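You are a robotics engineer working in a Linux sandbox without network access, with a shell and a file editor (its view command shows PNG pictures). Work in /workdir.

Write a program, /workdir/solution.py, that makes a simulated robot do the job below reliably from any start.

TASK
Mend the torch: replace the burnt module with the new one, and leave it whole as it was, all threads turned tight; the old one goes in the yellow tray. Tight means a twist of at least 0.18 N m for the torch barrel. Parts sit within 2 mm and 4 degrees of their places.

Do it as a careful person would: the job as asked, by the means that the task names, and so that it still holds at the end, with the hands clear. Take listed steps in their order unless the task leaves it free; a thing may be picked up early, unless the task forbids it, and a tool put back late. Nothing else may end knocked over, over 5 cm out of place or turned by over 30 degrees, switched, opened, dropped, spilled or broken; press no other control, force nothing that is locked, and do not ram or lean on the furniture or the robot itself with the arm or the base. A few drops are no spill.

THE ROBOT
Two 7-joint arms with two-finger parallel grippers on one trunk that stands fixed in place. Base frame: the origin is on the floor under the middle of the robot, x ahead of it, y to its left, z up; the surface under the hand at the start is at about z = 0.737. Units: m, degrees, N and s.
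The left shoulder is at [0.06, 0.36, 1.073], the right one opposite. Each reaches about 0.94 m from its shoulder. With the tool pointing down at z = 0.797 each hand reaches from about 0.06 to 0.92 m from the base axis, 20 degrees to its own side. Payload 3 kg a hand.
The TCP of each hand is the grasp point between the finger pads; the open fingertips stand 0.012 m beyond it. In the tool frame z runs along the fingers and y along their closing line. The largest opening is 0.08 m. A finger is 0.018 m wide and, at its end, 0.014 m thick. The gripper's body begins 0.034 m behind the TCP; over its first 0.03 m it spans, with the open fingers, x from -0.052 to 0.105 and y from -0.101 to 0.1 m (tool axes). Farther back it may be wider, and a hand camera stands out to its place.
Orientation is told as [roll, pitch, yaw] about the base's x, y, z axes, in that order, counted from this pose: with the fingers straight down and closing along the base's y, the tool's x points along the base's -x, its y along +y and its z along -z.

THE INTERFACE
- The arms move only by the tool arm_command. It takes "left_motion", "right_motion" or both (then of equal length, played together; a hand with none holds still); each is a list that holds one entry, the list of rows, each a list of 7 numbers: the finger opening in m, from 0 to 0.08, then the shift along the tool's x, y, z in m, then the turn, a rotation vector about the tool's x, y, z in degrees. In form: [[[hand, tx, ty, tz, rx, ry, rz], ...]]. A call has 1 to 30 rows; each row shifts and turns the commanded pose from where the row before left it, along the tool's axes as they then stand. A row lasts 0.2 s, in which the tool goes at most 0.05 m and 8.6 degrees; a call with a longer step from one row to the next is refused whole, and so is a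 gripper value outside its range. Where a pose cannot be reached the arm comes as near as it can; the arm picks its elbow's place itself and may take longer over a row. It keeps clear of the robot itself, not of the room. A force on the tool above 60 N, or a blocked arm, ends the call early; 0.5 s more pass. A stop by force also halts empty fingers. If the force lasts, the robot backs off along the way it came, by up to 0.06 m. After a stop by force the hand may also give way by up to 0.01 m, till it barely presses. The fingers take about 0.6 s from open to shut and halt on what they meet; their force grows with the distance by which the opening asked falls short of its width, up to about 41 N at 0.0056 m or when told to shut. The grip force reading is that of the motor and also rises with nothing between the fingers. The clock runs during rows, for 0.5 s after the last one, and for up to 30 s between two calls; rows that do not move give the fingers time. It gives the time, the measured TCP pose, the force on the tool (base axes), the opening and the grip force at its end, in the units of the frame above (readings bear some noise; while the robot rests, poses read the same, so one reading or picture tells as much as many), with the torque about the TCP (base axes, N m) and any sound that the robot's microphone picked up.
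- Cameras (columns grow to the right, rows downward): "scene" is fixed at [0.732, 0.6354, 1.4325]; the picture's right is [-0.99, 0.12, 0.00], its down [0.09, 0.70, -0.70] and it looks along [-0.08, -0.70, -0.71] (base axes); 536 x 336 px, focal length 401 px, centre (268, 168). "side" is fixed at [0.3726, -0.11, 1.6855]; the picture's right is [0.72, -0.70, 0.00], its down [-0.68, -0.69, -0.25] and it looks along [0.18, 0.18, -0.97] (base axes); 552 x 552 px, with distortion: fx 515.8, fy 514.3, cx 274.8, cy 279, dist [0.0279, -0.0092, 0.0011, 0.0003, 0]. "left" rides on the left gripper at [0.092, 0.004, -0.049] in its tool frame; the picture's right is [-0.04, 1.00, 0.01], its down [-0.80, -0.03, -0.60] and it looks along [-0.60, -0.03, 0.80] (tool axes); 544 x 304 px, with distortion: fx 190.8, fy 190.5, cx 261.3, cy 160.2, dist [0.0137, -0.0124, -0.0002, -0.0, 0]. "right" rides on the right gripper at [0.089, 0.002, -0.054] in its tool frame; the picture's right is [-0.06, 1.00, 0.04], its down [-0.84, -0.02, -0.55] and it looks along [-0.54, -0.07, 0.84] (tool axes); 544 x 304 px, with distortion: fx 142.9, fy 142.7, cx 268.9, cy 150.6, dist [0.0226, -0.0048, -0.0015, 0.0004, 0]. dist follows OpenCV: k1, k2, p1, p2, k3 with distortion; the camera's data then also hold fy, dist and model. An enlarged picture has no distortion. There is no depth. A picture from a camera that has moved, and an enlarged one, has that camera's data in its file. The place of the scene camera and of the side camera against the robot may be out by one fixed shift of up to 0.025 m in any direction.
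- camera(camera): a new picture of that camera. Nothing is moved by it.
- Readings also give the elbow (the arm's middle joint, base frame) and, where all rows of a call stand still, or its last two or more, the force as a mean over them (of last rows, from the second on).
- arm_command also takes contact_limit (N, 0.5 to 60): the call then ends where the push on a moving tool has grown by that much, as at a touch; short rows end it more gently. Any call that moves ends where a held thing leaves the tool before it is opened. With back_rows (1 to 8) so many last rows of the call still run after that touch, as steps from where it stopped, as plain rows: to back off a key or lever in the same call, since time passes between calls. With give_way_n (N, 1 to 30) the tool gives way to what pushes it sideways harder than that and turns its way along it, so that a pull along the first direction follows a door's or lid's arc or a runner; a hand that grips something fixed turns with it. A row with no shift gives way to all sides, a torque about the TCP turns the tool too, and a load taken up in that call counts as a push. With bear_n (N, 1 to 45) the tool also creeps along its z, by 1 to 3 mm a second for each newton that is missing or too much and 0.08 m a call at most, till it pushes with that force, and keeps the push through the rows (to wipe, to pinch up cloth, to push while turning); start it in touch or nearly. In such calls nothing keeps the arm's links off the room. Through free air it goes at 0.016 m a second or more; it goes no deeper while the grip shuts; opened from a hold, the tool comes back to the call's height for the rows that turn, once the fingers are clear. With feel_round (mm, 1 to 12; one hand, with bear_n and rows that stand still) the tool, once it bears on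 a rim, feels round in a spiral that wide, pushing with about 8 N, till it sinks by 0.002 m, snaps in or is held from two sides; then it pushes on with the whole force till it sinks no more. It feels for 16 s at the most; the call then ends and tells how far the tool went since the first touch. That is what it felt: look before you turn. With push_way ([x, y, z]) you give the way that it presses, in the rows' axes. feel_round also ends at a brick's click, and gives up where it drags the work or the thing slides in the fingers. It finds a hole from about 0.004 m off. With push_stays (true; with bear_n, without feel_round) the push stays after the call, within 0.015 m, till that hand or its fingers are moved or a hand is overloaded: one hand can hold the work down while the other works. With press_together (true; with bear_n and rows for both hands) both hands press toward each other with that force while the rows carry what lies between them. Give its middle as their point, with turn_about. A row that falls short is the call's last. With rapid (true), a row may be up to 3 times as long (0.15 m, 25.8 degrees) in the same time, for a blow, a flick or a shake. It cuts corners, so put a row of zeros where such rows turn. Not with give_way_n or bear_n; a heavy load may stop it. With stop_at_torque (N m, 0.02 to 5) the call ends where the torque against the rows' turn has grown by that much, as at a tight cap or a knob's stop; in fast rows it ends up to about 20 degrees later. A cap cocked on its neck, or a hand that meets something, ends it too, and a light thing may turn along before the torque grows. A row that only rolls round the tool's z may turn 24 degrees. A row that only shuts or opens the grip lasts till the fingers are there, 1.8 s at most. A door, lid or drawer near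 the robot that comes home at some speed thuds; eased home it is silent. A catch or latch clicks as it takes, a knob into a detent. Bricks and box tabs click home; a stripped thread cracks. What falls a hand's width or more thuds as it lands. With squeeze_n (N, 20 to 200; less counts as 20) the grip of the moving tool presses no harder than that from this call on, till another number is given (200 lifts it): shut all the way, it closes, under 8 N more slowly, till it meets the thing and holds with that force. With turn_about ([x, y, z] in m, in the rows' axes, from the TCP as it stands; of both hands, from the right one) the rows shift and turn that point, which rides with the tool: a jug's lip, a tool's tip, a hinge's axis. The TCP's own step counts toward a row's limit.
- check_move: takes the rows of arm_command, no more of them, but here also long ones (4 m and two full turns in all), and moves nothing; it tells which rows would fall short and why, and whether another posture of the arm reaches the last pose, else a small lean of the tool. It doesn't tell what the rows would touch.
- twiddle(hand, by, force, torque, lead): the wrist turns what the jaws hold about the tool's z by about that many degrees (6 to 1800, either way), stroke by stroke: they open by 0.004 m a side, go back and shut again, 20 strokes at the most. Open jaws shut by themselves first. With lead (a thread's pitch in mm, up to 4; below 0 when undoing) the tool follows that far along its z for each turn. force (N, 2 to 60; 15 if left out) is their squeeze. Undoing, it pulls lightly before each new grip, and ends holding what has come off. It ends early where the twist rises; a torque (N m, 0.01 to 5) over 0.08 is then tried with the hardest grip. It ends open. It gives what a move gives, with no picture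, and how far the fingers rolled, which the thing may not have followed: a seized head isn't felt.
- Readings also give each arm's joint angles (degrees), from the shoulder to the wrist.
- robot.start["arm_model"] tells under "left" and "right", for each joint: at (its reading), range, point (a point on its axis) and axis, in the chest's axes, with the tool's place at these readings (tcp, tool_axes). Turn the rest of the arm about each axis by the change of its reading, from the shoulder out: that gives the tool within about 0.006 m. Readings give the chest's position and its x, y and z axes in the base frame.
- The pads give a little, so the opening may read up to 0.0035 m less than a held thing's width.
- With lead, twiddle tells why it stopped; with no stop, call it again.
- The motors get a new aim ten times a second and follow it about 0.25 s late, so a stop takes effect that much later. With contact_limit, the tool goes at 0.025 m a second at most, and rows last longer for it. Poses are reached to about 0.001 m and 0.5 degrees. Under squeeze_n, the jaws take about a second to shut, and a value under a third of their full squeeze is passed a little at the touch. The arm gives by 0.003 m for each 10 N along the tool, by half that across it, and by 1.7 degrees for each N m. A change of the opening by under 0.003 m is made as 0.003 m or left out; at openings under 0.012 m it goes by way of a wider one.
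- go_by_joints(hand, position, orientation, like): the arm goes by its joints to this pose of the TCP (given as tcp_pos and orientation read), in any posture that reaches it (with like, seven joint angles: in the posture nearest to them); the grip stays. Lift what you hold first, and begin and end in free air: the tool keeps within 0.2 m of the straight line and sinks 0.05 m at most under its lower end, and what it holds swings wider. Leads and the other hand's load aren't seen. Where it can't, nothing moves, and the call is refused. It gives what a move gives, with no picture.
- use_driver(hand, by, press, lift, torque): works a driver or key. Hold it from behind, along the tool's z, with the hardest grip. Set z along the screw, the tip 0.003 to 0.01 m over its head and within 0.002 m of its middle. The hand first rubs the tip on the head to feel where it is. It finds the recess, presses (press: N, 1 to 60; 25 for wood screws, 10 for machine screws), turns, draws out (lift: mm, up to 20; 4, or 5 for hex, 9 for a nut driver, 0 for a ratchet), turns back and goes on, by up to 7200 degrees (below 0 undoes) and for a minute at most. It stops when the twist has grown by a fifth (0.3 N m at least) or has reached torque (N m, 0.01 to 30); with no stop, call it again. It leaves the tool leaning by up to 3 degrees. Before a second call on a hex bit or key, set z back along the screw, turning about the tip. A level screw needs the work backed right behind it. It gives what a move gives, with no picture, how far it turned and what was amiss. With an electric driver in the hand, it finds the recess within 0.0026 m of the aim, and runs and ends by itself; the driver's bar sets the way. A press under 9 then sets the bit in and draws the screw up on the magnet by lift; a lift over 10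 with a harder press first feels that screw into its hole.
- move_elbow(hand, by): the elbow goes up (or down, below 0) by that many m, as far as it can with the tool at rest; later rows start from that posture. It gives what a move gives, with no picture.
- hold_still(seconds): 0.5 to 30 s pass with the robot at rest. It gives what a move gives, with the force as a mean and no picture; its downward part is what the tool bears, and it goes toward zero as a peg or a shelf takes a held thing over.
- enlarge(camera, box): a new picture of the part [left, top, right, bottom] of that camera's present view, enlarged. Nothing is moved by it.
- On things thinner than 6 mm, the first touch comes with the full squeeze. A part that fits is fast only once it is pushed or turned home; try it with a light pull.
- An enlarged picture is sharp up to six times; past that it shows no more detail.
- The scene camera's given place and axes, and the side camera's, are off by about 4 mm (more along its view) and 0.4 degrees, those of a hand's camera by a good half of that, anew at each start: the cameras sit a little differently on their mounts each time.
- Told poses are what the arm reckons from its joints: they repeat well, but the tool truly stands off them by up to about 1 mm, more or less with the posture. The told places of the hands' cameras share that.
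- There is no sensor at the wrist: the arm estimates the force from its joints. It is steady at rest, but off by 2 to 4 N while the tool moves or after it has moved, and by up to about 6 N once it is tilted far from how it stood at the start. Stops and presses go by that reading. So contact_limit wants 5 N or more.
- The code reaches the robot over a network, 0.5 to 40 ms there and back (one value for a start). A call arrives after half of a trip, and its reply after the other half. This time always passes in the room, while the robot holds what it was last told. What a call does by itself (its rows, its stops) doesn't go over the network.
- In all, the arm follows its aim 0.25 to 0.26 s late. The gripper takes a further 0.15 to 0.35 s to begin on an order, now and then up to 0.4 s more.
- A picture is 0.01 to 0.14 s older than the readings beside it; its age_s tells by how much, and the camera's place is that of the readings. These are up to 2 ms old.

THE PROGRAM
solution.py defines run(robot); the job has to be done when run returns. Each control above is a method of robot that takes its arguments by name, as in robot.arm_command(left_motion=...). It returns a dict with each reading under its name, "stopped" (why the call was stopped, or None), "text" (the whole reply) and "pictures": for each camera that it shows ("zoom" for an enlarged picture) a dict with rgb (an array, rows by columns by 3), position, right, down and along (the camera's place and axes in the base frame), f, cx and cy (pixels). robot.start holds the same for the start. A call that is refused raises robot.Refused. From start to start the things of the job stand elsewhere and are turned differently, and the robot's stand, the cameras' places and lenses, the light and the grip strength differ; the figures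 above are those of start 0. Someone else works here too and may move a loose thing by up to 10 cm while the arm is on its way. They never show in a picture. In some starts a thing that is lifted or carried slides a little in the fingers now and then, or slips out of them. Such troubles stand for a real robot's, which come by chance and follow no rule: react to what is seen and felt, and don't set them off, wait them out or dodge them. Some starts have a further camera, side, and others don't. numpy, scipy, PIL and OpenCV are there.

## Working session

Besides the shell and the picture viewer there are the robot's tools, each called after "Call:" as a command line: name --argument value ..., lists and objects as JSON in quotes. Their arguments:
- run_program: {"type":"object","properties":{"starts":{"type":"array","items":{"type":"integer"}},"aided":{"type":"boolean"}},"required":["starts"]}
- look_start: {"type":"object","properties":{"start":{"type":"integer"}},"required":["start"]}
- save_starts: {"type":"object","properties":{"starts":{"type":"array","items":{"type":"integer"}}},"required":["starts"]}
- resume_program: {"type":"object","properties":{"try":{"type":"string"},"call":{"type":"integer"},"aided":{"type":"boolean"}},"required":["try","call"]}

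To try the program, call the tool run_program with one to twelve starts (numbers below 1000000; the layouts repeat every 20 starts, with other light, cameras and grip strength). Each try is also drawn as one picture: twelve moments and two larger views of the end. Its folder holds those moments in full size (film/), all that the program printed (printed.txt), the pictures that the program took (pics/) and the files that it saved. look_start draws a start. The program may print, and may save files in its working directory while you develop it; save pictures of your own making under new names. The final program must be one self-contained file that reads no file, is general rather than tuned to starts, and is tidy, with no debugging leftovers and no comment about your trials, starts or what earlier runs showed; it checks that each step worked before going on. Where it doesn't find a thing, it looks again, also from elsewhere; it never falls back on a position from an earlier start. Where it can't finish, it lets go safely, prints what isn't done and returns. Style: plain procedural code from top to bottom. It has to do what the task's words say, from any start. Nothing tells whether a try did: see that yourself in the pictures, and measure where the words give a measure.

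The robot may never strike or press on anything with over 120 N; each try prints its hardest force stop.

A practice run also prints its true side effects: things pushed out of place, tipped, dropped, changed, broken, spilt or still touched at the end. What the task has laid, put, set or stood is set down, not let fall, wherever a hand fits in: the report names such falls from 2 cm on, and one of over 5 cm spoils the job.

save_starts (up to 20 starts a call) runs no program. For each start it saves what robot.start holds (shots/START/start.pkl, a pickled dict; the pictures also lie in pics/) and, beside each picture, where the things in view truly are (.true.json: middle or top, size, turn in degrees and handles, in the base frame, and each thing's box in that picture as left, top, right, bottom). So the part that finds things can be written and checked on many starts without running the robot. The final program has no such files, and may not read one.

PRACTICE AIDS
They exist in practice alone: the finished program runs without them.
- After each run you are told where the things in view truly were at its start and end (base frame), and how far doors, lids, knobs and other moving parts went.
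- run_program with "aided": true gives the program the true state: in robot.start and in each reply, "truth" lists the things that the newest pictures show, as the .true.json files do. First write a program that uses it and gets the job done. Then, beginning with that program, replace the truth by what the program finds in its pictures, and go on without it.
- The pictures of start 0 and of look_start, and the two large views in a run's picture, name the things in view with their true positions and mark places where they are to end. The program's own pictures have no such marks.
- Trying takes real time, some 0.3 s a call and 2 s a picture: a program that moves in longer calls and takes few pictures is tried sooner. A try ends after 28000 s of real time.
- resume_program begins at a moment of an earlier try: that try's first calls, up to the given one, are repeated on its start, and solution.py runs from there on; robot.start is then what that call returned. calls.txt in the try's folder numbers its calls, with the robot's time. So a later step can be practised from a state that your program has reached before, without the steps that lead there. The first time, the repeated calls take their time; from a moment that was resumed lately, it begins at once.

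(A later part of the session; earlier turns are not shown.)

```bash
cd /workdir && wc -l dev/final.py && sed -n 1,340p dev/final.py
```

```text
1016 dev/final.py
"""Mends the torch with the left arm, guided by the camera on that hand.

Lengths are in m and angles in degrees unless stated. A pose is [x, y, z, roll, pitch, yaw].
A step that goes wrong raises RuntimeError; run() then looks round and goes on from what it finds.
"""
import cv2
import numpy as np
from scipy import ndimage
from scipy.optimize import least_squares
from scipy.spatial.transform import Rotation

UP = np.array([0.0, 0.0, 1.0])
RISE = np.array([0.0, 0.0, 1.0, 0.0, 0.0, 0.0])
ROUGH_TABLE = 0.737
WORK_YAW = -20
PITCH_RANGE = (-20, 50)
TWIST = 0.35
SURE = 0.5

CELL = 0.005
CORNER = np.array([0.1, -0.5])
GRID = CORNER + CELL * np.stack(np.meshgrid(np.arange(170), np.arange(220), indexing="ij"), -1)
LEVELS = CELL * np.arange(56)

# The parts are solids of revolution, given in mm from their middles, before scaling.
# "home" is the middle's height over the seat's floor, "hold" that of the TCP over the middle.
# A ring is (radius, height, where it shows, what it shows): it shows on the side "s", from
# the top "t" or from the foot "f", as an edge or as a colour.
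# A wall is (radius, lower height, upper height), a dome (radius, height).
SHAPES = {
    "barrel": dict(radius=28.0, foot=-30.7, top=30.7, home=28.6, hold=15, walls=[(28.0, -29, 29)], rings=[
        (28.0, -30.7, "sf", "edge"), (24.0, -30.7, "f", "edge"), (28.0, 21.3, "s", "edge"),
        (28.0, 29.65, "s", "edge"), (27.0, 30.7, "st", "edge"), (17.95, 30.7, "t", "edge"),
        (28.0, -20, "s", "dark"), (28.0, 5, "s", "dark"), (26.0, -30.7, "f", "dark"),
        (28.0, 25, "s", "copper"), (22.5, 30.7, "t", "copper")]),
    "lens": dict(radius=21.0, foot=-9.3, top=9.0, home=51.0, hold=8, walls=[(21.1, -2, 2)], rings=[
        (21.0, -3.8, "sf", "edge"), (21.1, 3.8, "st", "edge"), (21.0, 0, "s", "green")]),
    "optics": dict(radius=21.0, foot=-14.2, top=26.0, home=33.0, hold=2, walls=[(21.1, -13, 20)], rings=[
        (21.0, -14.2, "sf", "edge"), (21.0, 14.2, "s", "edge"), (21.1, 21.8, "st", "edge"),
        (21.0, -7, "s", "grey"), (21.0, 7, "s", "grey"), (21.0, 18, "s", "green")]),
    "reflector": dict(radius=21.0, foot=-14.2, top=14.2, home=33.0, hold=5, walls=[(21.1, -13, 13)], rings=[
        (21.0, -14.2, "sf", "edge"), (21.0, 14.2, "st", "edge"), (18.0, 14.2, "t", "edge"),
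        (21.0, -7, "s", "grey"), (21.0, 7, "s", "grey")]),
    "new module": dict(radius=14.5, foot=-14.1, top=14.0, home=14.1, hold=9, walls=[(14.6, -12, 8)], rings=[
        (14.5, -13.2, "sf", "edge"), (14.55, 8.8, "s", "edge"), (13.5, 9.85, "st", "edge"),
        (11.55, 10.0, "t", "edge"), (8.0, 10.0, "t", "pale"), (1.2, 12.0, "t", "yellow"),
        (9.0, -14.1, "f", "pale")], dome=(4.1, 9.7)),
    "burnt module": dict(radius=14.5, foot=-14.1, top=14.0, home=14.1, hold=9, walls=[(14.6, -12, 8)], rings=[
        (14.5, -13.2, "sf", "edge"), (14.55, 8.8, "st", "edge"), (14.5, -8, "s", "dark"),
        (14.5, 3, "s", "dark"), (9.0, 9.9, "t", "dark"), (9.0, -14.1, "f", "dark")]),
    "seat": dict(radius=23.0, foot=0.0, top=7.6, home=0.0, walls=[], rings=[
        (3.0, 0.15, "t", "edge"), (15.25, 6.15, "t", "edge"), (22.3, 7.6, "t", "edge"),
        (1.0, 0.15, "t", "yellow"), (19.0, 7.6, "t", "dark")]),
}
COLOURS = ["dark", "copper", "green", "grey", "pale", "yellow"]

# What is known of the robot and the room, and the last seen pose of each part that is not held.
# "optics" stands for the reflector with the lens sitting on it.
W = {}
PARTS = {}


# ---------------------------------------------------------------- fitting parts to pictures

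def unit(v):
    return v / (np.linalg.norm(v, axis=-1, keepdims=True) + 1e-12)


def turn(vector):
    return cv2.Rodrigues(np.asarray(vector, float))[0]


def frame(view, error=None):
    """The camera's place and its axes as rows, with the mount's error taken out."""
    error = W["mount_error"] if error is None else error
    axes = np.array([view["right"], view["down"], view["along"]])
    return view["position"] + error[:3] @ axes, turn(error[3:]) @ axes


def project(view, points, error=None):
    eye, axes = frame(view, error)
    d = (points - eye) @ axes.T
    return d[..., :2] / np.maximum(d[..., 2:], 0.01) * view["f"] + [view["cx"], view["cy"]]


def outline(kind, axis, sight, scale, gap):
    """Points of a part that show from the end of `sight`, about `gap` mm apart.

    Gives their offsets from the part's middle, the edge's way at each, and what each shows."""
    shape = SHAPES[kind]
    sight = sight * 1000 / scale
    height = sight @ axis
    e1 = unit(sight - height * axis + 1e-6)
    e2 = np.cross(axis, e1)
    out, far = sight @ e1, np.linalg.norm(sight)
    points, ways, shows = [], [], []
    for r, h, where, what in shape["rings"]:
        a = np.linspace(0, 2 * np.pi, max(6, int(6.3 * r / gap / (1 if what == "edge" else 2))), endpoint=False)
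        end = ("t" in where and height - h > 0.15 * far) or ("f" in where and h - height > 0.15 * far)
        a = a[end | (("s" in where) & (out * np.cos(a) - r > 0.12 * far))][:, None]
        points.append(r * (np.cos(a) * e1 + np.sin(a) * e2) + h * axis)
        ways.append(np.cos(a) * e2 - np.sin(a) * e1)
        shows += [what] * len(a)
    for r, low, high in shape["walls"]:
        if out > 1.3 * r:
            h = np.linspace(low, high, 1 + int((high - low) * out / far / gap))[:, None]
            for sign in (-1, 1):
                points.append(r * (r / out * e1 + sign * np.sqrt(1 - (r / out) ** 2) * e2) + h * axis)
                ways.append(np.tile(axis, (len(h), 1)))
                shows += ["edge"] * len(h)
    if "dome" in shape and height > shape["top"]:
        r, h = shape["dome"]
        e3 = np.cross(unit(sight - h * axis), e2)
        a = np.linspace(0.15, np.pi - 0.15, 7)[:, None]
        points.append(r * (np.cos(a) * e2 + np.sin(a) * e3) + h * axis)
        ways.append(np.cos(a) * e3 - np.sin(a) * e2)
        shows += ["edge"] * len(a)
    return np.vstack(points) * scale / 1000, np.vstack(ways), np.array(shows)


def nearest_edges(view, uv, along, reach):
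    """For each point, the offset in pixels across its edge to the best edge in the picture, and its strength."""
    if "smooth" not in view:
        view["smooth"] = cv2.GaussianBlur(np.sqrt(view["rgb"].astype(np.float32) + 20) * 24, (0, 0), 0.8)
    across = along[:, ::-1] * [1, -1]
    steps = np.arange(-np.ceil(reach) - 2, np.ceil(reach) + 2.1, 0.5)
    grid = (uv[:, None] + steps[:, None] * across[:, None]).astype(np.float32)
    line = sum(cv2.remap(view["smooth"], grid + np.float32(k * along[:, None]), None, cv2.INTER_LINEAR,
                         borderMode=cv2.BORDER_REPLICATE) for k in (-3, -1.5, 0, 1.5, 3)) / 5
    slope = np.linalg.norm(line[:, 2:] - line[:, :-2], axis=2)
    before, here, after = slope[:, :-2], slope[:, 1:-1], slope[:, 2:]
    steps = steps[2:-2]
    merit = here / (here + 20) * np.exp(-0.5 * (steps / reach) ** 2) * ((here >= before) & (here > after))
    at = (np.arange(len(uv)), merit.argmax(1))
    shift = 0.25 * (after[at] - before[at]) / np.maximum(2 * here[at] - before[at] - after[at], 1e-6)
    inside = np.all((uv > 3) & (uv < np.array(view["rgb"].shape[1::-1]) - 4), axis=1)
    return across, steps[at[1]] + np.clip(shift, -0.25, 0.25), here[at] * (merit[at] > 0), inside


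def refine(kind, views, centre, axis, loose):
    """Fits a part's edges to the pictures. `loose` tells how far its x, y, z (m) and lean (rad) may be off."""
    sigma = np.array([*loose, loose[3]])
    e1 = unit(np.cross(axis, [0.36, 0.48, 0.8]))
    leans = np.array([e1, np.cross(axis, e1)])
    x = np.zeros(5)
    for reach in (1.5, 1.5, 1.0, 1.0, 0.7, 0.5, 0.4):
        middle, up = centre + x[:3], turn(x[3:] @ leans) @ axis
        found = []
        for view in views:
            sight = frame(view)[0] - middle
            px = view["f"] / np.linalg.norm(sight) / 1000
            offsets, ways, shows = outline(kind, up, sight, W["scale"], 1.5)
            offsets, ways = offsets[shows == "edge"], ways[shows == "edge"]
            uv = project(view, middle + offsets)
            moves = [(project(view, middle + offsets + 1e-5 * way) - uv) / 1e-5
                     for way in (ways, *np.eye(3), *np.cross(leans[:, None], offsets))]
            across, shift, strength, inside = nearest_edges(view, uv, unit(moves[0]), max(1.0, reach * px))
            slopes = np.sum(moves[1:] * across, axis=2).T / px * sigma
            found.append((slopes, -shift / px, inside * strength ** 2 / (strength ** 2 + 9), inside))
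        slopes, miss, trust, inside = map(np.concatenate, zip(*found))
        step = np.zeros(5)
        for _ in range(4):
            weight = 4 * trust / (1 + ((miss + slopes @ step) / (0.6 * reach)) ** 2) ** 2
            step = -np.linalg.solve(slopes.T * weight @ slopes + np.eye(5), slopes.T * weight @ miss + x / sigma)
        x += step * sigma
    agree = np.exp(-0.5 * ((miss + slopes @ step) / (0.7 * reach)) ** 2)
    middle, up = centre + x[:3], turn(x[3:] @ leans) @ axis
    colours = np.mean([likeness(kind, view, middle[None], up, 0.001)[1] for view in views])
    return dict(kind=kind, centre=middle, axis=up, support=colours * np.mean(trust * agree) / max(inside.mean(), 0.5))


def ramp(value, low, high):
    return np.clip((value - low) / (high - low), 0, 1)


def colour_maps(rgb):
    r, g, b = np.moveaxis(rgb.astype(np.float32) + 1, -1, 0)
    bright = np.maximum(np.maximum(r, g), b)
    rich = 1 - np.minimum(np.minimum(r, g), b) / bright
    return dict(dark=ramp(bright, 150, 95),
                copper=np.maximum(ramp(b / r, 0.8, 0.62) * ramp(g / r, 1.1, 0.98), ramp(r, 225, 245)),
                green=ramp(r / g, 0.8, 0.6) * ramp(b / g, 0.98, 0.85),
                grey=ramp(rich, 0.35, 0.2) * ramp(bright, 45, 70),
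                pale=ramp(rich, 0.4, 0.25) * ramp(bright, 55, 85),
                yellow=ramp(b / g, 0.7, 0.45) * ramp(g / r, 0.55, 0.68) * ramp(g / r, 1.2, 1.08) * ramp(bright, 50, 80))


def evidence(view, shrink):
    """Maps of the shrunk picture: eight of its edges, by their direction, then those of COLOURS."""
    if shrink not in view:
        rgb = cv2.resize(view["rgb"], None, fx=1 / shrink, fy=1 / shrink, interpolation=cv2.INTER_AREA)
        tone = cv2.GaussianBlur(np.sqrt(rgb.astype(np.float32) + 20) * 24, (0, 0), 0.6)
        du, dv = cv2.Scharr(tone, -1, 1, 0) / 32, cv2.Scharr(tone, -1, 0, 1) / 32
        total = np.sum(du ** 2 + dv ** 2, axis=2)
        maps = []
        for a in np.arange(8) * np.pi / 8:
            along = np.sum((du * float(np.cos(a)) + dv * float(np.sin(a))) ** 2, axis=2)
            edge = np.maximum(total - 6 * along, 0)
            edge = edge / (edge + 25)
            maps.append(0.7 * cv2.dilate(edge, None) + 0.3 * edge)
        colours = colour_maps(rgb)
        view[shrink] = np.pad(np.array(maps + [colours[name] for name in COLOURS]), ((0, 0), (1, 1), (1, 1)))
    return view[shrink]


def likeness(kind, view, centres, axis, step):
    """How well the picture's edges and its colours agree with the part at these nearby centres, from 0 to 1."""
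    eye, axes = frame(view)
    middle = centres.mean(0)
    px = view["f"] / np.linalg.norm(eye - middle)
    shrink = max(1, round(px * step * 0.8) / 2)
    maps = evidence(view, shrink)
    offsets, ways, shows = outline(kind, axis, eye - middle, W["scale"], SHAPES[kind]["radius"] / 5)
    along = project(view, middle + offsets + 1e-4 * ways) - project(view, middle + offsets)
    layer = np.rint(np.arctan2(along[:, 1], along[:, 0]) * 8 / np.pi).astype(int) % 8
    for k, name in enumerate(COLOURS):
        layer[shows == name] = 8 + k
    x, y, z = np.float32(axes @ (centres - eye).T)[:, :, None] + np.float32(axes @ offsets.T)[:, None]
    zoom = view["f"] / shrink / np.maximum(z, 0.01)
    u = np.clip(x * zoom + (view["cx"] + 0.5) / shrink + 1, 0, maps.shape[2] - 1).astype(int)
    v = np.clip(y * zoom + (view["cy"] + 0.5) / shrink + 1, 0, maps.shape[1] - 1).astype(int)
    value, inside = maps[layer, v, u], (u % (maps.shape[2] - 1) > 0) & (v % (maps.shape[1] - 1) > 0)
    colours = np.ones(len(centres))
    for k in np.unique(layer[layer >= 8]):
        colours *= 0.3 + 0.7 * ramp(np.where(inside, value, 0.6)[:, layer == k].mean(1), 0, 0.6)
    return value[:, layer < 8].mean(1) / np.maximum(inside[:, layer < 8].mean(1), 0.5), colours


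def sweep(kind, views, centres, axes, step, count):
    """The `count` most likely, well parted poses among all pairs of these centres and axes."""
    tiles = np.unique(np.floor((centres - centres.min(0)) / 0.05), axis=0, return_inverse=True)[1].ravel()
    scores = np.zeros((len(views), len(centres), len(axes)), np.float32)
    for tile in range(tiles.max() + 1):
        members = np.flatnonzero(tiles == tile)
        for k, view in enumerate(views):
            uv = project(view, centres[members])
            if np.any(np.all((uv > 0) & (uv < view["rgb"].shape[1::-1]), axis=1)):
                for j, axis in enumerate(axes):
                    scores[k, members, j] = np.multiply(*likeness(kind, view, centres[members], axis, step))
    score = np.sort(scores, axis=0)[-3:].mean(0)
    poses = []
    while len(poses) < count and score.max() > 0:
        i, j = np.unravel_index(score.argmax(), score.shape)
        poses.append((centres[i], axes[j], score[i, j]))
        near = np.linalg.norm(centres - centres[i], axis=1) < 2.5 * step
        score[np.ix_(near, np.array(axes) @ axes[j] > 0.95)] = 0
    return poses


def lattice(centre, spans, step):
    steps = [np.arange(-int(span / step), int(span / step) + 1) * step for span in spans]
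    return centre + np.stack(np.meshgrid(*steps, indexing="ij"), -1).reshape(-1, 3)


def measure(kind, views, centres, axes, loose, step=0.0015):
    """The part's best fitting pose in close pictures, with its support from 0 to 1."""
    fits = [dict(kind=kind, centre=centres.mean(0), axis=axes[0], support=0.0)]
    fits += [refine(kind, views, centre, axis, loose) for centre, axis, _ in sweep(kind, views, centres, axes, step, 5)]
    return max(fits, key=lambda fit: fit["support"])


def calibrate(sightings):
    """Finds the parts' scale and the error of the camera's mount from looks at the standing barrel.

    A sighting is a view with the barrel's unscaled place and its axis in the camera's axes."""
    def misses(x):
        rows = [x[4:7] / 0.0025, x[7:] / 0.003, [(x[3] - 1) / 0.06]]
        for view, place, axis in sightings:
            eye, axes = frame(view, x[4:])
            far = np.linalg.norm(place)
            miss = axes @ (x[:3] - eye) - x[3] * place
            depth = miss @ place / far
            rows += [(miss - depth * place / far) / 0.0004, [depth / (0.0004 + 0.01 * far ** 2)],
                     (axis @ axes)[:2] / (0.04 * far)]
        return np.concatenate(rows)

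    view, place, _ = sightings[0]
    eye, axes = frame(view)
    x = least_squares(misses, [*(eye + place @ axes), 1, *np.zeros(6)], loss="soft_l1", x_scale=0.01).x
    W.update(scale=x[3], mount_error=x[4:])
    return x[:3]


def sighting(view, fit):
    eye, axes = frame(view)
    return view, axes @ (fit["centre"] - eye) / W["scale"], axes @ fit["axis"]


def size(kind, what):
    return SHAPES[kind][what] * W["scale"] / 1000


def extent(part, way):
    """How far the part reaches from its middle along this way."""
    kind, along = part["kind"], np.clip(part["axis"] @ way, -1, 1)
    return size(kind, "radius") * np.sqrt(1 - along ** 2) + max(size(kind, "top") * along, size(kind, "foot") * along)


def at_home(kind):
    return dict(kind=kind, centre=W["seat"] + size(kind, "home") * UP, axis=UP)


# ---------------------------------------------------------------- mapping the table

def apart(points, place):
    """The level distance between points and a place."""
    return np.linalg.norm(points[..., :2] - place[:2], axis=-1)


def sample(view, image, height):
    """The image's values over the grid, on a level plane this high above the table."""
    points = np.dstack([GRID, np.full(GRID.shape[:2], W["table"] + height)])
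    return cv2.remap(np.float32(image), np.float32(project(view, points)), None, cv2.INTER_NEAREST, borderValue=np.nan)


def bare_table(view):
    """The pixels that are smooth and of the table's colour."""
    tone = np.log(cv2.GaussianBlur(np.float32(view["rgb"]), (0, 0), 0.8) + 10)
    light = tone.mean(2)
    detail = np.abs(light - cv2.GaussianBlur(light, (0, 0), 2.0))
    traits = [light, tone[..., 0] - tone[..., 1], tone[..., 2] - tone[..., 1], detail]
    around = np.all(np.abs(GRID - W["seat"][:2] + [0.05, 0]) < [0.1, 0.25], axis=2)
    usual = [np.nanmedian(sample(view, trait, 0)[around]) for trait in traits]
    bare = ((np.abs(traits[0] - usual[0] + 0.15) < 0.45) & (np.abs(traits[1] - usual[1]) < 0.1)
            & (np.abs(traits[2] - usual[2] + 0.03) < 0.15) & (detail < 0.008 + 3.5 * usual[3]))
    labels, _ = ndimage.label(~bare, np.ones((3, 3)))
    return cv2.erode(np.uint8(bare | (np.bincount(labels.ravel())[labels] < 8)), np.ones((5, 5), np.uint8))


def carve(views):
    """How high things may stand on each cell: space is free where a view sees bare table through it."""
    masks = [bare_table(view) for view in views]
    seen = np.array([sample(view, mask, 0) for view, mask in zip(views, masks)])
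    labels, _ = ndimage.label(np.sum(seen == 1, axis=0) > 0.5 * np.sum(seen == 0, axis=0))
    W["bare"] = labels == 1 + np.bincount(labels.ravel(), minlength=2)[1:].argmax()
    for view, mask in zip(views, masks):
        corners = np.float32([[0, 0], [0, 1], [1, 0], [1, 1]]) * 0.05 + W["seat"][:2]
        uv = project(view, np.c_[corners, np.full(4, W["table"])])
        warp = cv2.getPerspectiveTransform(np.float32((corners - CORNER)[:, ::-1] / CELL), np.float32(uv))
        mask &= cv2.warpPerspective(cv2.dilate(np.uint8(W["bare"]), None), warp, mask.shape[::-1])
```

```bash
cd /workdir && sed -n 340,700p dev/final.py
```

```text
        mask &= cv2.warpPerspective(cv2.dilate(np.uint8(W["bare"]), None), warp, mask.shape[::-1])
    taken = ~W["bare"]
    overhang = ndimage.maximum_filter(taken, 7)
    heights = np.zeros(GRID.shape[:2])
    for level in LEVELS:
        seen = np.array([sample(view, mask, level) for view, mask in zip(views, masks)])
        taken = ~np.any(seen == 1, axis=0) & (taken | (overhang & (np.sum(seen == 0, axis=0) >= 4)))
        heights[taken] = level + CELL
    top = cv2.fillConvexPoly(np.zeros(heights.shape), cv2.convexHull(cv2.findNonZero(np.uint8(W["bare"]))), 1)
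    heights[(top.cumsum(0) == 0) & top.any(0)] = 0
    return heights


def beyond_rim(offsets, yaw):
    """How far points at these offsets from the tray's middle lie outside its rim."""
    turned = offsets @ turn(np.radians(yaw) * UP)[:2, :2]
    return np.max(np.abs(turned) - [0.04, 0.055], axis=-1)


def find_tray(views):
    """The middle and the yaw of the best yellow oblong, or None. The torch's block may be yellow too."""
    seen = np.array([sample(view, 2 * colour_maps(view["rgb"])["yellow"] - 1, 0.012) for view in views])
    yellow = np.nansum(seen, axis=0) / np.maximum(np.isfinite(seen).sum(0), 1) * (apart(GRID, W["seat"]) > 0.072)
    fits = []
    for yaw in range(-120, 60, 6):
        beyond = beyond_rim(GRID[:41, :41] - GRID[20, 20], yaw)
        inside, outside = ramp(beyond, 0, -0.008), ramp(beyond, 0, 0.008) * (beyond < 0.02)
        score = cv2.filter2D(yellow, -1, (inside / inside.sum() - outside / outside.sum()) / 2)
        fits.append((score.max(), yaw, score.argmax()))
    score, yaw, cell = max(fits)
    return dict(centre=GRID.reshape(-1, 2)[cell], yaw=yaw, support=score) if score > 0.45 else None


def ground(skip=None):
    """The heights over the table of all that stands on it."""
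    beyond = beyond_rim(GRID - W["tray"]["centre"], W["tray"]["yaw"])
    layers = [W["heights"], 0.055 * (apart(GRID, W["seat"]) < 0.04), 0.024 * (np.abs(beyond) < 0.004)]
    for kind, part in PARTS.items():
        if kind != skip:
            radius = max(size(kind, "radius"), extent(part, unit(part["axis"] * [1, 1, 0])))
            layers.append((part["centre"][2] + extent(part, UP) - W["table"]) * (apart(GRID, part["centre"]) < radius))
    return np.max(layers, axis=0)


def look_up(table, points):
    """The values of a map, of the grid or of the space above it, at these points."""
    cells = (points - [*CORNER, W["table"]])[..., :table.ndim] / CELL
    return ndimage.map_coordinates(table, np.moveaxis(cells, -1, 0), order=1, mode="nearest")


# ---------------------------------------------------------------- moving

def tool_axes(poses):
    return Rotation.from_euler("xyz", poses[..., 3:], degrees=True).as_matrix() * [-1, 1, -1]


def pose(hand="left"):
    roll, pitch, yaw = W["reading"][hand + "_orientation"]
    return np.array([*W["reading"][hand + "_tcp_pos"], roll, pitch, (yaw + 230) % 360 - 230])


def rows_through(goals, step, swing=8, hand="left"):
    rows, here = [], pose(hand)
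    for goal in goals:
        count = 1 + int(max(np.linalg.norm((goal - here)[:3]) / step, np.linalg.norm((goal - here)[3:]) / swing))
        axes = tool_axes(np.linspace(here, goal, count + 1))
        for before, after in zip(axes, axes[1:]):
            turning = np.degrees(Rotation.from_matrix(before.T @ after).as_rotvec())
            rows.append([W["opening"], *((goal - here)[:3] @ before / count), *turning])
        here = np.array(goal)
    return np.array(rows).tolist()


def command(rows, hand="left", **options):
    """Runs rows, and tells whether they ended at a touch that was asked for."""
    W["reading"] = W["robot"].arm_command(**{hand + "_motion": [rows]}, **options)
    stop = W["reading"]["stopped"]
    if stop and "asked" not in stop and "it sank" not in stop:
        raise RuntimeError(stop)
    return bool(stop)


def move(goals, step=0.03, hand="left", **options):
    """Goes straight from pose to pose, and tells whether a touch ended that."""
    rows = rows_through(goals, step, hand=hand)
    if any(command(rows[k:k + 30], hand, **options) for k in range(0, len(rows), 30)):
        return True
    if np.linalg.norm((pose(hand) - goals[-1])[:3]) > 0.01:
        raise RuntimeError("the arm fell short of its goal")
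    return False


def settle(goal):
    for _ in range(3):
        if np.linalg.norm((pose() - goal) / [0.0004, 0.0004, 0.001, 1, 1, 3]) > 1:
            move([goal], 0.003)


def grip(opening, **options):
    W["opening"] = float(min(opening, 0.08))
    command([[W["opening"], 0, 0, 0, 0, 0, 0]], **options)


def reachable(goal):
    return "every row is in reach" in W["robot"].check_move(left_motion=[rows_through([goal], 0.2, 60)])["text"]


def hand_points(poses, opening):
    """Points under the fingers, the gripper's body, its camera and its line of sight: poses by pieces by points."""
    pieces = [(-0.009, 0.009, opening / 2, opening / 2 + 0.014, 0.012),
              (-0.01, 0.01, opening / 2, opening / 2 + 0.027, -0.015), (-0.025, 0.025, 0, 0.103, -0.034),
              (-0.056, -0.028, 0, 0.03, -0.044), (0.07, 0.115, 0, 0.02, -0.04),
              (0.05, 0.065, 0, 0.008, -0.02), (0.03, 0.045, 0, 0.012, -0.003)]
    points = [[(x, side * y, z) for x in np.linspace(x0, x1, 3) for y in np.linspace(y0, y1, 6) for side in (-1, 1)]
              for x0, x1, y0, y1, z in pieces]
    if W["held"]:
        depth = W["held"]["centre"][2] + extent(W["held"], UP)
        radius = size(W["held"]["kind"], "radius")
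        points.append([(radius * np.cos(a), radius * np.sin(a), depth) for a in np.radians(range(0, 360, 10))])
    return poses[:, None, None, :3] + np.einsum("nij,gpj->ngpi", tool_axes(poses), points)


def best_pose(poses, merits, kind):
    """The pose in reach that best joins its merit with room for the hand, opened for this part."""
    taken = LEVELS + CELL / 2 < ground(kind)[..., None]
    room = CELL * (ndimage.distance_transform_edt(~taken) - ndimage.distance_transform_edt(taken))
    gaps = look_up(room, hand_points(poses, 2 * size(kind, "radius") + 0.02)).min(2)
    for k in np.argsort(np.sum(np.maximum(1 - gaps / 0.03, 0) ** 2, axis=1) - merits)[:60]:
        if reachable(poses[k]) and reachable(poses[k] + 0.1 * RISE):
            return poses[k]
    raise RuntimeError(f"no pose for the {kind} is in reach")


def travel(goal):
    """Goes over all that stands in the way, and ends as low over the goal as is clear."""
    here = pose()
    path = np.linspace(here, goal, 2 + int(max(apart(here, goal) / 0.02, np.abs(goal - here)[3:].max() / 7)))
    tops = W["table"] + np.maximum(ndimage.maximum_filter(ground(), 5), 0.01 if W["held"] else 0.07)
    points = hand_points(path, max(W["opening"], W["reading"]["left_grip_width"]))
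    least = path[:, 2] + np.max(look_up(tops, points) + 0.015 - points[..., 2], axis=(1, 2))
    least[[0, -1]] = np.maximum(least, path[:, 2])[[0, -1]]
    arch = np.minimum(np.maximum.accumulate(least), np.maximum.accumulate(least[::-1])[::-1])
    path[:, 2] = ndimage.maximum_filter1d(arch, 3) if W["held"] else arch.max()
    if path[0, 2] > here[2] + 0.002:
        move(path[:1], 0.008 if W["held"] else 0.03)
    move([*path[1:], path[-1] + (least[-1] - path[-1, 2]) * RISE])


# ---------------------------------------------------------------- looking

def picture(target=None, radius=0.05):
    """An undistorted picture of the space round a target or, with none, of all ahead of the fingers."""
    camera, here = W["camera"], pose()
    if target is None:
        middle, half = [camera["cx"], camera["cy"] - 0.2 * camera["f"]], 0.5 * camera["f"]
    else:
        local = (target - here[:3]) @ tool_axes(here)
        middle, half = project(camera, local), radius * camera["f"] / np.linalg.norm(local - camera["position"])
    whole = np.array(camera["rgb"].shape[1::-1])
    half = whole * np.clip(half / whole[1], 1 / 12, 1 / 2)
    middle = np.clip(middle, half, whole - half)
    box = [int(round(edge)) for edge in (*(middle - half), *(middle + half))]
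    return dict(W["robot"].enlarge(camera="left", box=box)["pictures"]["zoom"])


def overlook(x, y, height, pitch, yaw):
    """Takes the hand high over this place, or as near to it as the arm goes."""
    goal = np.array([x, y, W["table"] + height, 0, pitch, yaw])
    for _ in range(12):
        if reachable(goal):
            move([goal], 0.045)
            return
        goal[:2] += 0.03 * unit(np.array([0.45, 0.25]) - goal[:2])


def glance(part):
    """Finds a part's place near the given one from where the hand is."""
    view = picture(part["centre"], size(part["kind"], "radius") + 0.03)
    centres = lattice(part["centre"], [0.012, 0.012, 0], 0.0015)
    return measure(part["kind"], [view], centres, [part["axis"]], [0.01, 0.01, 0.0005, 0.02])


def examine(part):
    """Finds a part's pose near the given one from three sides."""
    kind, views = part["kind"], []
    for yaw in (-120, -35, 50)[::1 if pose()[5] < -35 else -1]:
        overhead = np.array([*part["centre"], 0, 0, yaw]) + 0.07 * RISE
        while apart(overhead, W["shoulder"]) > 0.75:
            overhead[:2] += 0.01 * unit(W["shoulder"][:2] - overhead[:2])
        travel(overhead)
        views.append(picture(part["centre"], size(kind, "radius") + 0.03))
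    loose = [0.01, 0.01, 0.01, 0.002 if kind == "seat" else 0.2]
    fit = measure(kind, views, lattice(part["centre"], [0.016, 0.016, 0.01], 0.002), [part["axis"]], loose, 0.002)
    if fit["support"] < 1.2 * SURE and kind != "seat":
        heights = np.linspace(1, -1, 120)
        around = np.sqrt(1 - heights ** 2) * np.exp(2.4j * np.arange(120))
        centres = lattice(part["centre"], [0.019, 0.019, 0.016], 0.003)
        other = measure(kind, views, centres, np.c_[around.real, around.imag, heights], loose, 0.003)
        fit = other if other["support"] > fit["support"] + 0.03 else fit
    return fit


def find_torch():
    """Searches the table for the standing barrel, and gives its middle and a sighting of it."""
    views = []
    for stands in ([(0.66, 0.24), (0.5, 0.12), (0.5, -0.1), (0.62, 0.0)], [(0.4, -0.25), (0.35, 0.05), (0.45, 0.4)]):
        for x, y in stands:
            overlook(x, y, 0.34, 20, -5)
            views.append(picture())
        centres = lattice(np.array([0.55, 0.05, W["table"] + 0.075]), [0.3, 0.45, 0.022], 0.005)
        for centre, _, _ in sweep("barrel", views, centres, [UP], 0.005, 3):
            overlook(centre[0] - 0.06, centre[1], 0.3, 0, 0)
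            view = picture(centre, 0.06)
            fit = measure("barrel", [view], lattice(centre, [0.016] * 3, 0.002), [UP], [0.03, 0.03, 0.03, 0.02], 0.002)
            if fit["support"] > SURE:
                return centre, sighting(view, fit)
    raise RuntimeError("the torch was not found")


def gauge_torch():
    """Looks at the barrel from far and near, which gives the scale, the camera's error and the heights."""
    centre, first = find_torch()
    sightings = [first]
    for dx, dy, dz, pitch, yaw in ((-0.06, -0.1, 0.22, 0, 45), (0, 0.12, 0.22, 0, -80), (0, 0, 0.1, 25, -20),
                                   (0, 0, 0.07, 0, 50), (0, 0, 0.07, 0, -30), (0, 0, 0.07, 0, -110)):
        overlook(centre[0] + dx, centre[1] + dy, centre[2] + dz - W["table"], pitch, yaw)
        view = picture(centre + 0.005 * UP, 0.052)
        fit = measure("barrel", [view], lattice(centre, [0.012] * 3, 0.002), [UP], [0.03, 0.03, 0.03, 0.02], 0.002)
        if fit["support"] > SURE:
            sightings.append(sighting(view, fit))
            centre = calibrate(sightings)
    if len(sightings) < 5:
        raise RuntimeError("the torch could not be measured")
    W["seat"] = centre - size("barrel", "home") * UP
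    W["table"] = W["seat"][2] - 0.0065 - 0.039 * W["scale"]
    PARTS.update({kind: at_home(kind) for kind in ("barrel", "optics", "burnt module")})


def buried(centres):
    """Whether a part with its middle here would be inside the case or its block."""
    return (apart(centres, W["seat"]) < 0.03) & (centres[..., 2] < W["seat"][2] + 0.008)


def likely_poses(kind, views):
    """Yields poses that the views suggest for a part: standing ones first, then fallen, then perched."""
    step = 0.004 if kind == "barrel" else 0.0025
    places = lattice(np.array([*W["seat"][:2], W["table"]]) - [0.05, 0.07, 0], [0.22, 0.42, 0], step)
    places = places[look_up(np.float32(W["bare"]), places) < 0.5]
    for other in PARTS.values():
        places = places[apart(places, other["centre"]) > size(other["kind"], "radius")]
    on_axis = lattice(at_home(kind)["centre"] + 0.015 * UP, [0.005, 0.005, 0.02], step)
    lying = [turn(a * UP)[0] for a in np.radians(range(0, 360, 24))]
    perched = lattice(W["seat"] + 0.02 * UP, [0.065, 0.075, 0.045], 0.004)
    for centres, axes in ((np.vstack([places - size(kind, "foot") * UP, on_axis]), [UP]),
                          (places + size(kind, "radius") * UP, [*lying, -UP]), (perched, [UP, *lying, -UP])):
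        for centre, axis, score in sweep(kind, views, centres[~buried(centres)], axes, step, 4):
            if score > 0.2:
                yield dict(kind=kind, centre=centre, axis=axis)


def locate(kind, guesses):
    """Examines poses that a part may have till it is found, and tells whether it was."""
    tried = []
    for guess in guesses:
        if all(np.linalg.norm(guess["centre"] - centre) > 0.015 for centre in tried):
            tried.append(guess["centre"])
            fit = examine(guess)
            if fit["support"] > SURE and not buried(fit["centre"]):
                PARTS[kind] = fit
                return True
    return False


def on_axis(part):
    return apart(part["centre"], W["seat"]) < 0.008 and part["axis"][2] > 0.98


def survey():
    """Maps the table and finds the tray. Gives the views that were taken for it."""
    move([np.maximum(pose(), [-9, -9, W["table"] + 0.31, -999, -999, -999])])
    views = []
    for dx, dy, pitch, yaw in ((0.03, 0.02, 5, -130), (0.03, 0.24, 5, -115), (-0.14, 0.26, 10, -70),
                               (-0.16, 0.08, 15, -5), (-0.12, -0.06, 5, -90), (-0.16, -0.2, 15, -10),
                               (-0.1, -0.32, 10, 40), (0.04, -0.16, 20, 50), (0.04, 0.04, 15, 55)):
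        overlook(W["seat"][0] + dx, W["seat"][1] + dy, 0.31, pitch, yaw)
        views.append(picture())
    W["tray"] = find_tray(views)
    if not W["tray"]:
        raise RuntimeError("the tray was not found")
    heights, from_torch = carve(views), apart(GRID, W["seat"])
    heights[beyond_rim(GRID - W["tray"]["centre"], W["tray"]["yaw"]) < 0.02] = 0
    W["heights"] = np.where(from_torch < 0.14, np.minimum(heights, np.maximum(0.022, 1.5 * from_torch - 0.1)), heights)
    return views


def look_round():
    """Finds every part that is not covered by another: first those that are still where they were."""
    views, before = survey(), dict(PARTS)
    PARTS.clear()
    for kind, part in before.items():
        if not on_axis(part):
            locate(kind, [part])
    for kind in ("barrel", "optics", "lens", "reflector", "new module", "burnt module"):
        rivals = {"optics": {"lens", "reflector"}, "lens": {"optics"}, "reflector": {"optics"}}.get(kind, set())
        if PARTS.keys() & {kind, *rivals}:
            continue
        if kind in before and on_axis(before[kind]) and any(on_axis(part) for part in PARTS.values()):
            PARTS[kind] = before[kind]
        elif not locate(kind, likely_poses(kind, views)) and kind != "optics":
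            PARTS.update({name: part for name, part in before.items() if name not in PARTS and on_axis(part)})
            raise RuntimeError(f"the {kind} was not found")
    for kind, part in PARTS.items():
        W["heights"][(apart(GRID, part["centre"]) < size(kind, "radius") + 0.025) & (apart(GRID, W["seat"]) > 0.075)] = 0


# ---------------------------------------------------------------- handling parts

def lean(axis):
    """The pitch at which the hand holds upright a part that has this axis in the tool's axes."""
    return np.degrees(np.arctan2(axis[..., 0], -axis[..., 2]))


def grip_pose(part):
    """The pose in which to take a part: across its axis, and so that it can be set down as upright as may be."""
    kind, axis = part["kind"], part["axis"]
    if abs(axis[2]) > 0.985:
        yaws = np.arange(-150, 56, 10)
    else:
        yaws = np.degrees(np.arctan2(axis[1], axis[0])) % 180 + np.array([-180, 0])
    poses = np.array([[*part["centre"], 0, pitch, yaw] for yaw in yaws[yaws < 90]
                      for pitch in ([0] if axis[2] > 0.985 else [-20, 0, 25, 50])])
    axes = tool_axes(poses)
    hold = np.minimum(SHAPES[kind]["hold"] / 1000, 0.004 + 0.012 * (axes[:, :, 2] @ axis) ** 8)
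    poses[:, :3] -= hold[:, None] * axes[:, :, 2]
    poses[:, 2] = np.maximum(poses[:, 2], W["table"] + 0.0155)
    leans = lean(axis @ axes)
    merits = -np.abs(leans - np.clip(leans, *PITCH_RANGE)) / 40 - np.abs(poses[:, 4]) / 100
    for failed in W["failed_grips"]:
        merits -= np.exp(-np.sum(((poses - failed) / [0.02, 0.02, 0.02, 40, 40, 40]) ** 2, axis=1))
    return best_pose(poses, merits - np.abs(poses[:, 5] - WORK_YAW) / 1000, kind)


def reach_for(kind, goal):
    """Brings the open fingers round a part, checking from above that it is still there.

    A last look from close by corrects the pose, unless something hides the part."""
    W["opening"] = min(0.08, 2 * size(kind, "radius") + 0.022)
    offset = goal - [*PARTS[kind]["centre"], 0, 0, 0]
    travel(goal)
    fit = glance(PARTS[kind])
    if fit["support"] < 0.6 * SURE:
        raise RuntimeError(f"the {kind} is not where it was")
    goal = offset + [*fit["centre"], 0, 0, 0]
    move([goal + (pose()[2] - goal[2]) * RISE, goal], 0.005, contact_limit=8)
    if np.linalg.norm((pose() - goal)[:3]) > 0.004:
        raise RuntimeError(f"the fingers did not get round the {kind}")
    close = glance(fit)
    PARTS[kind] = close if close["support"] > 0.7 * fit["support"] else fit
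    goal = offset + [*PARTS[kind]["centre"], 0, 0, 0]
    settle(goal)
    return goal
```

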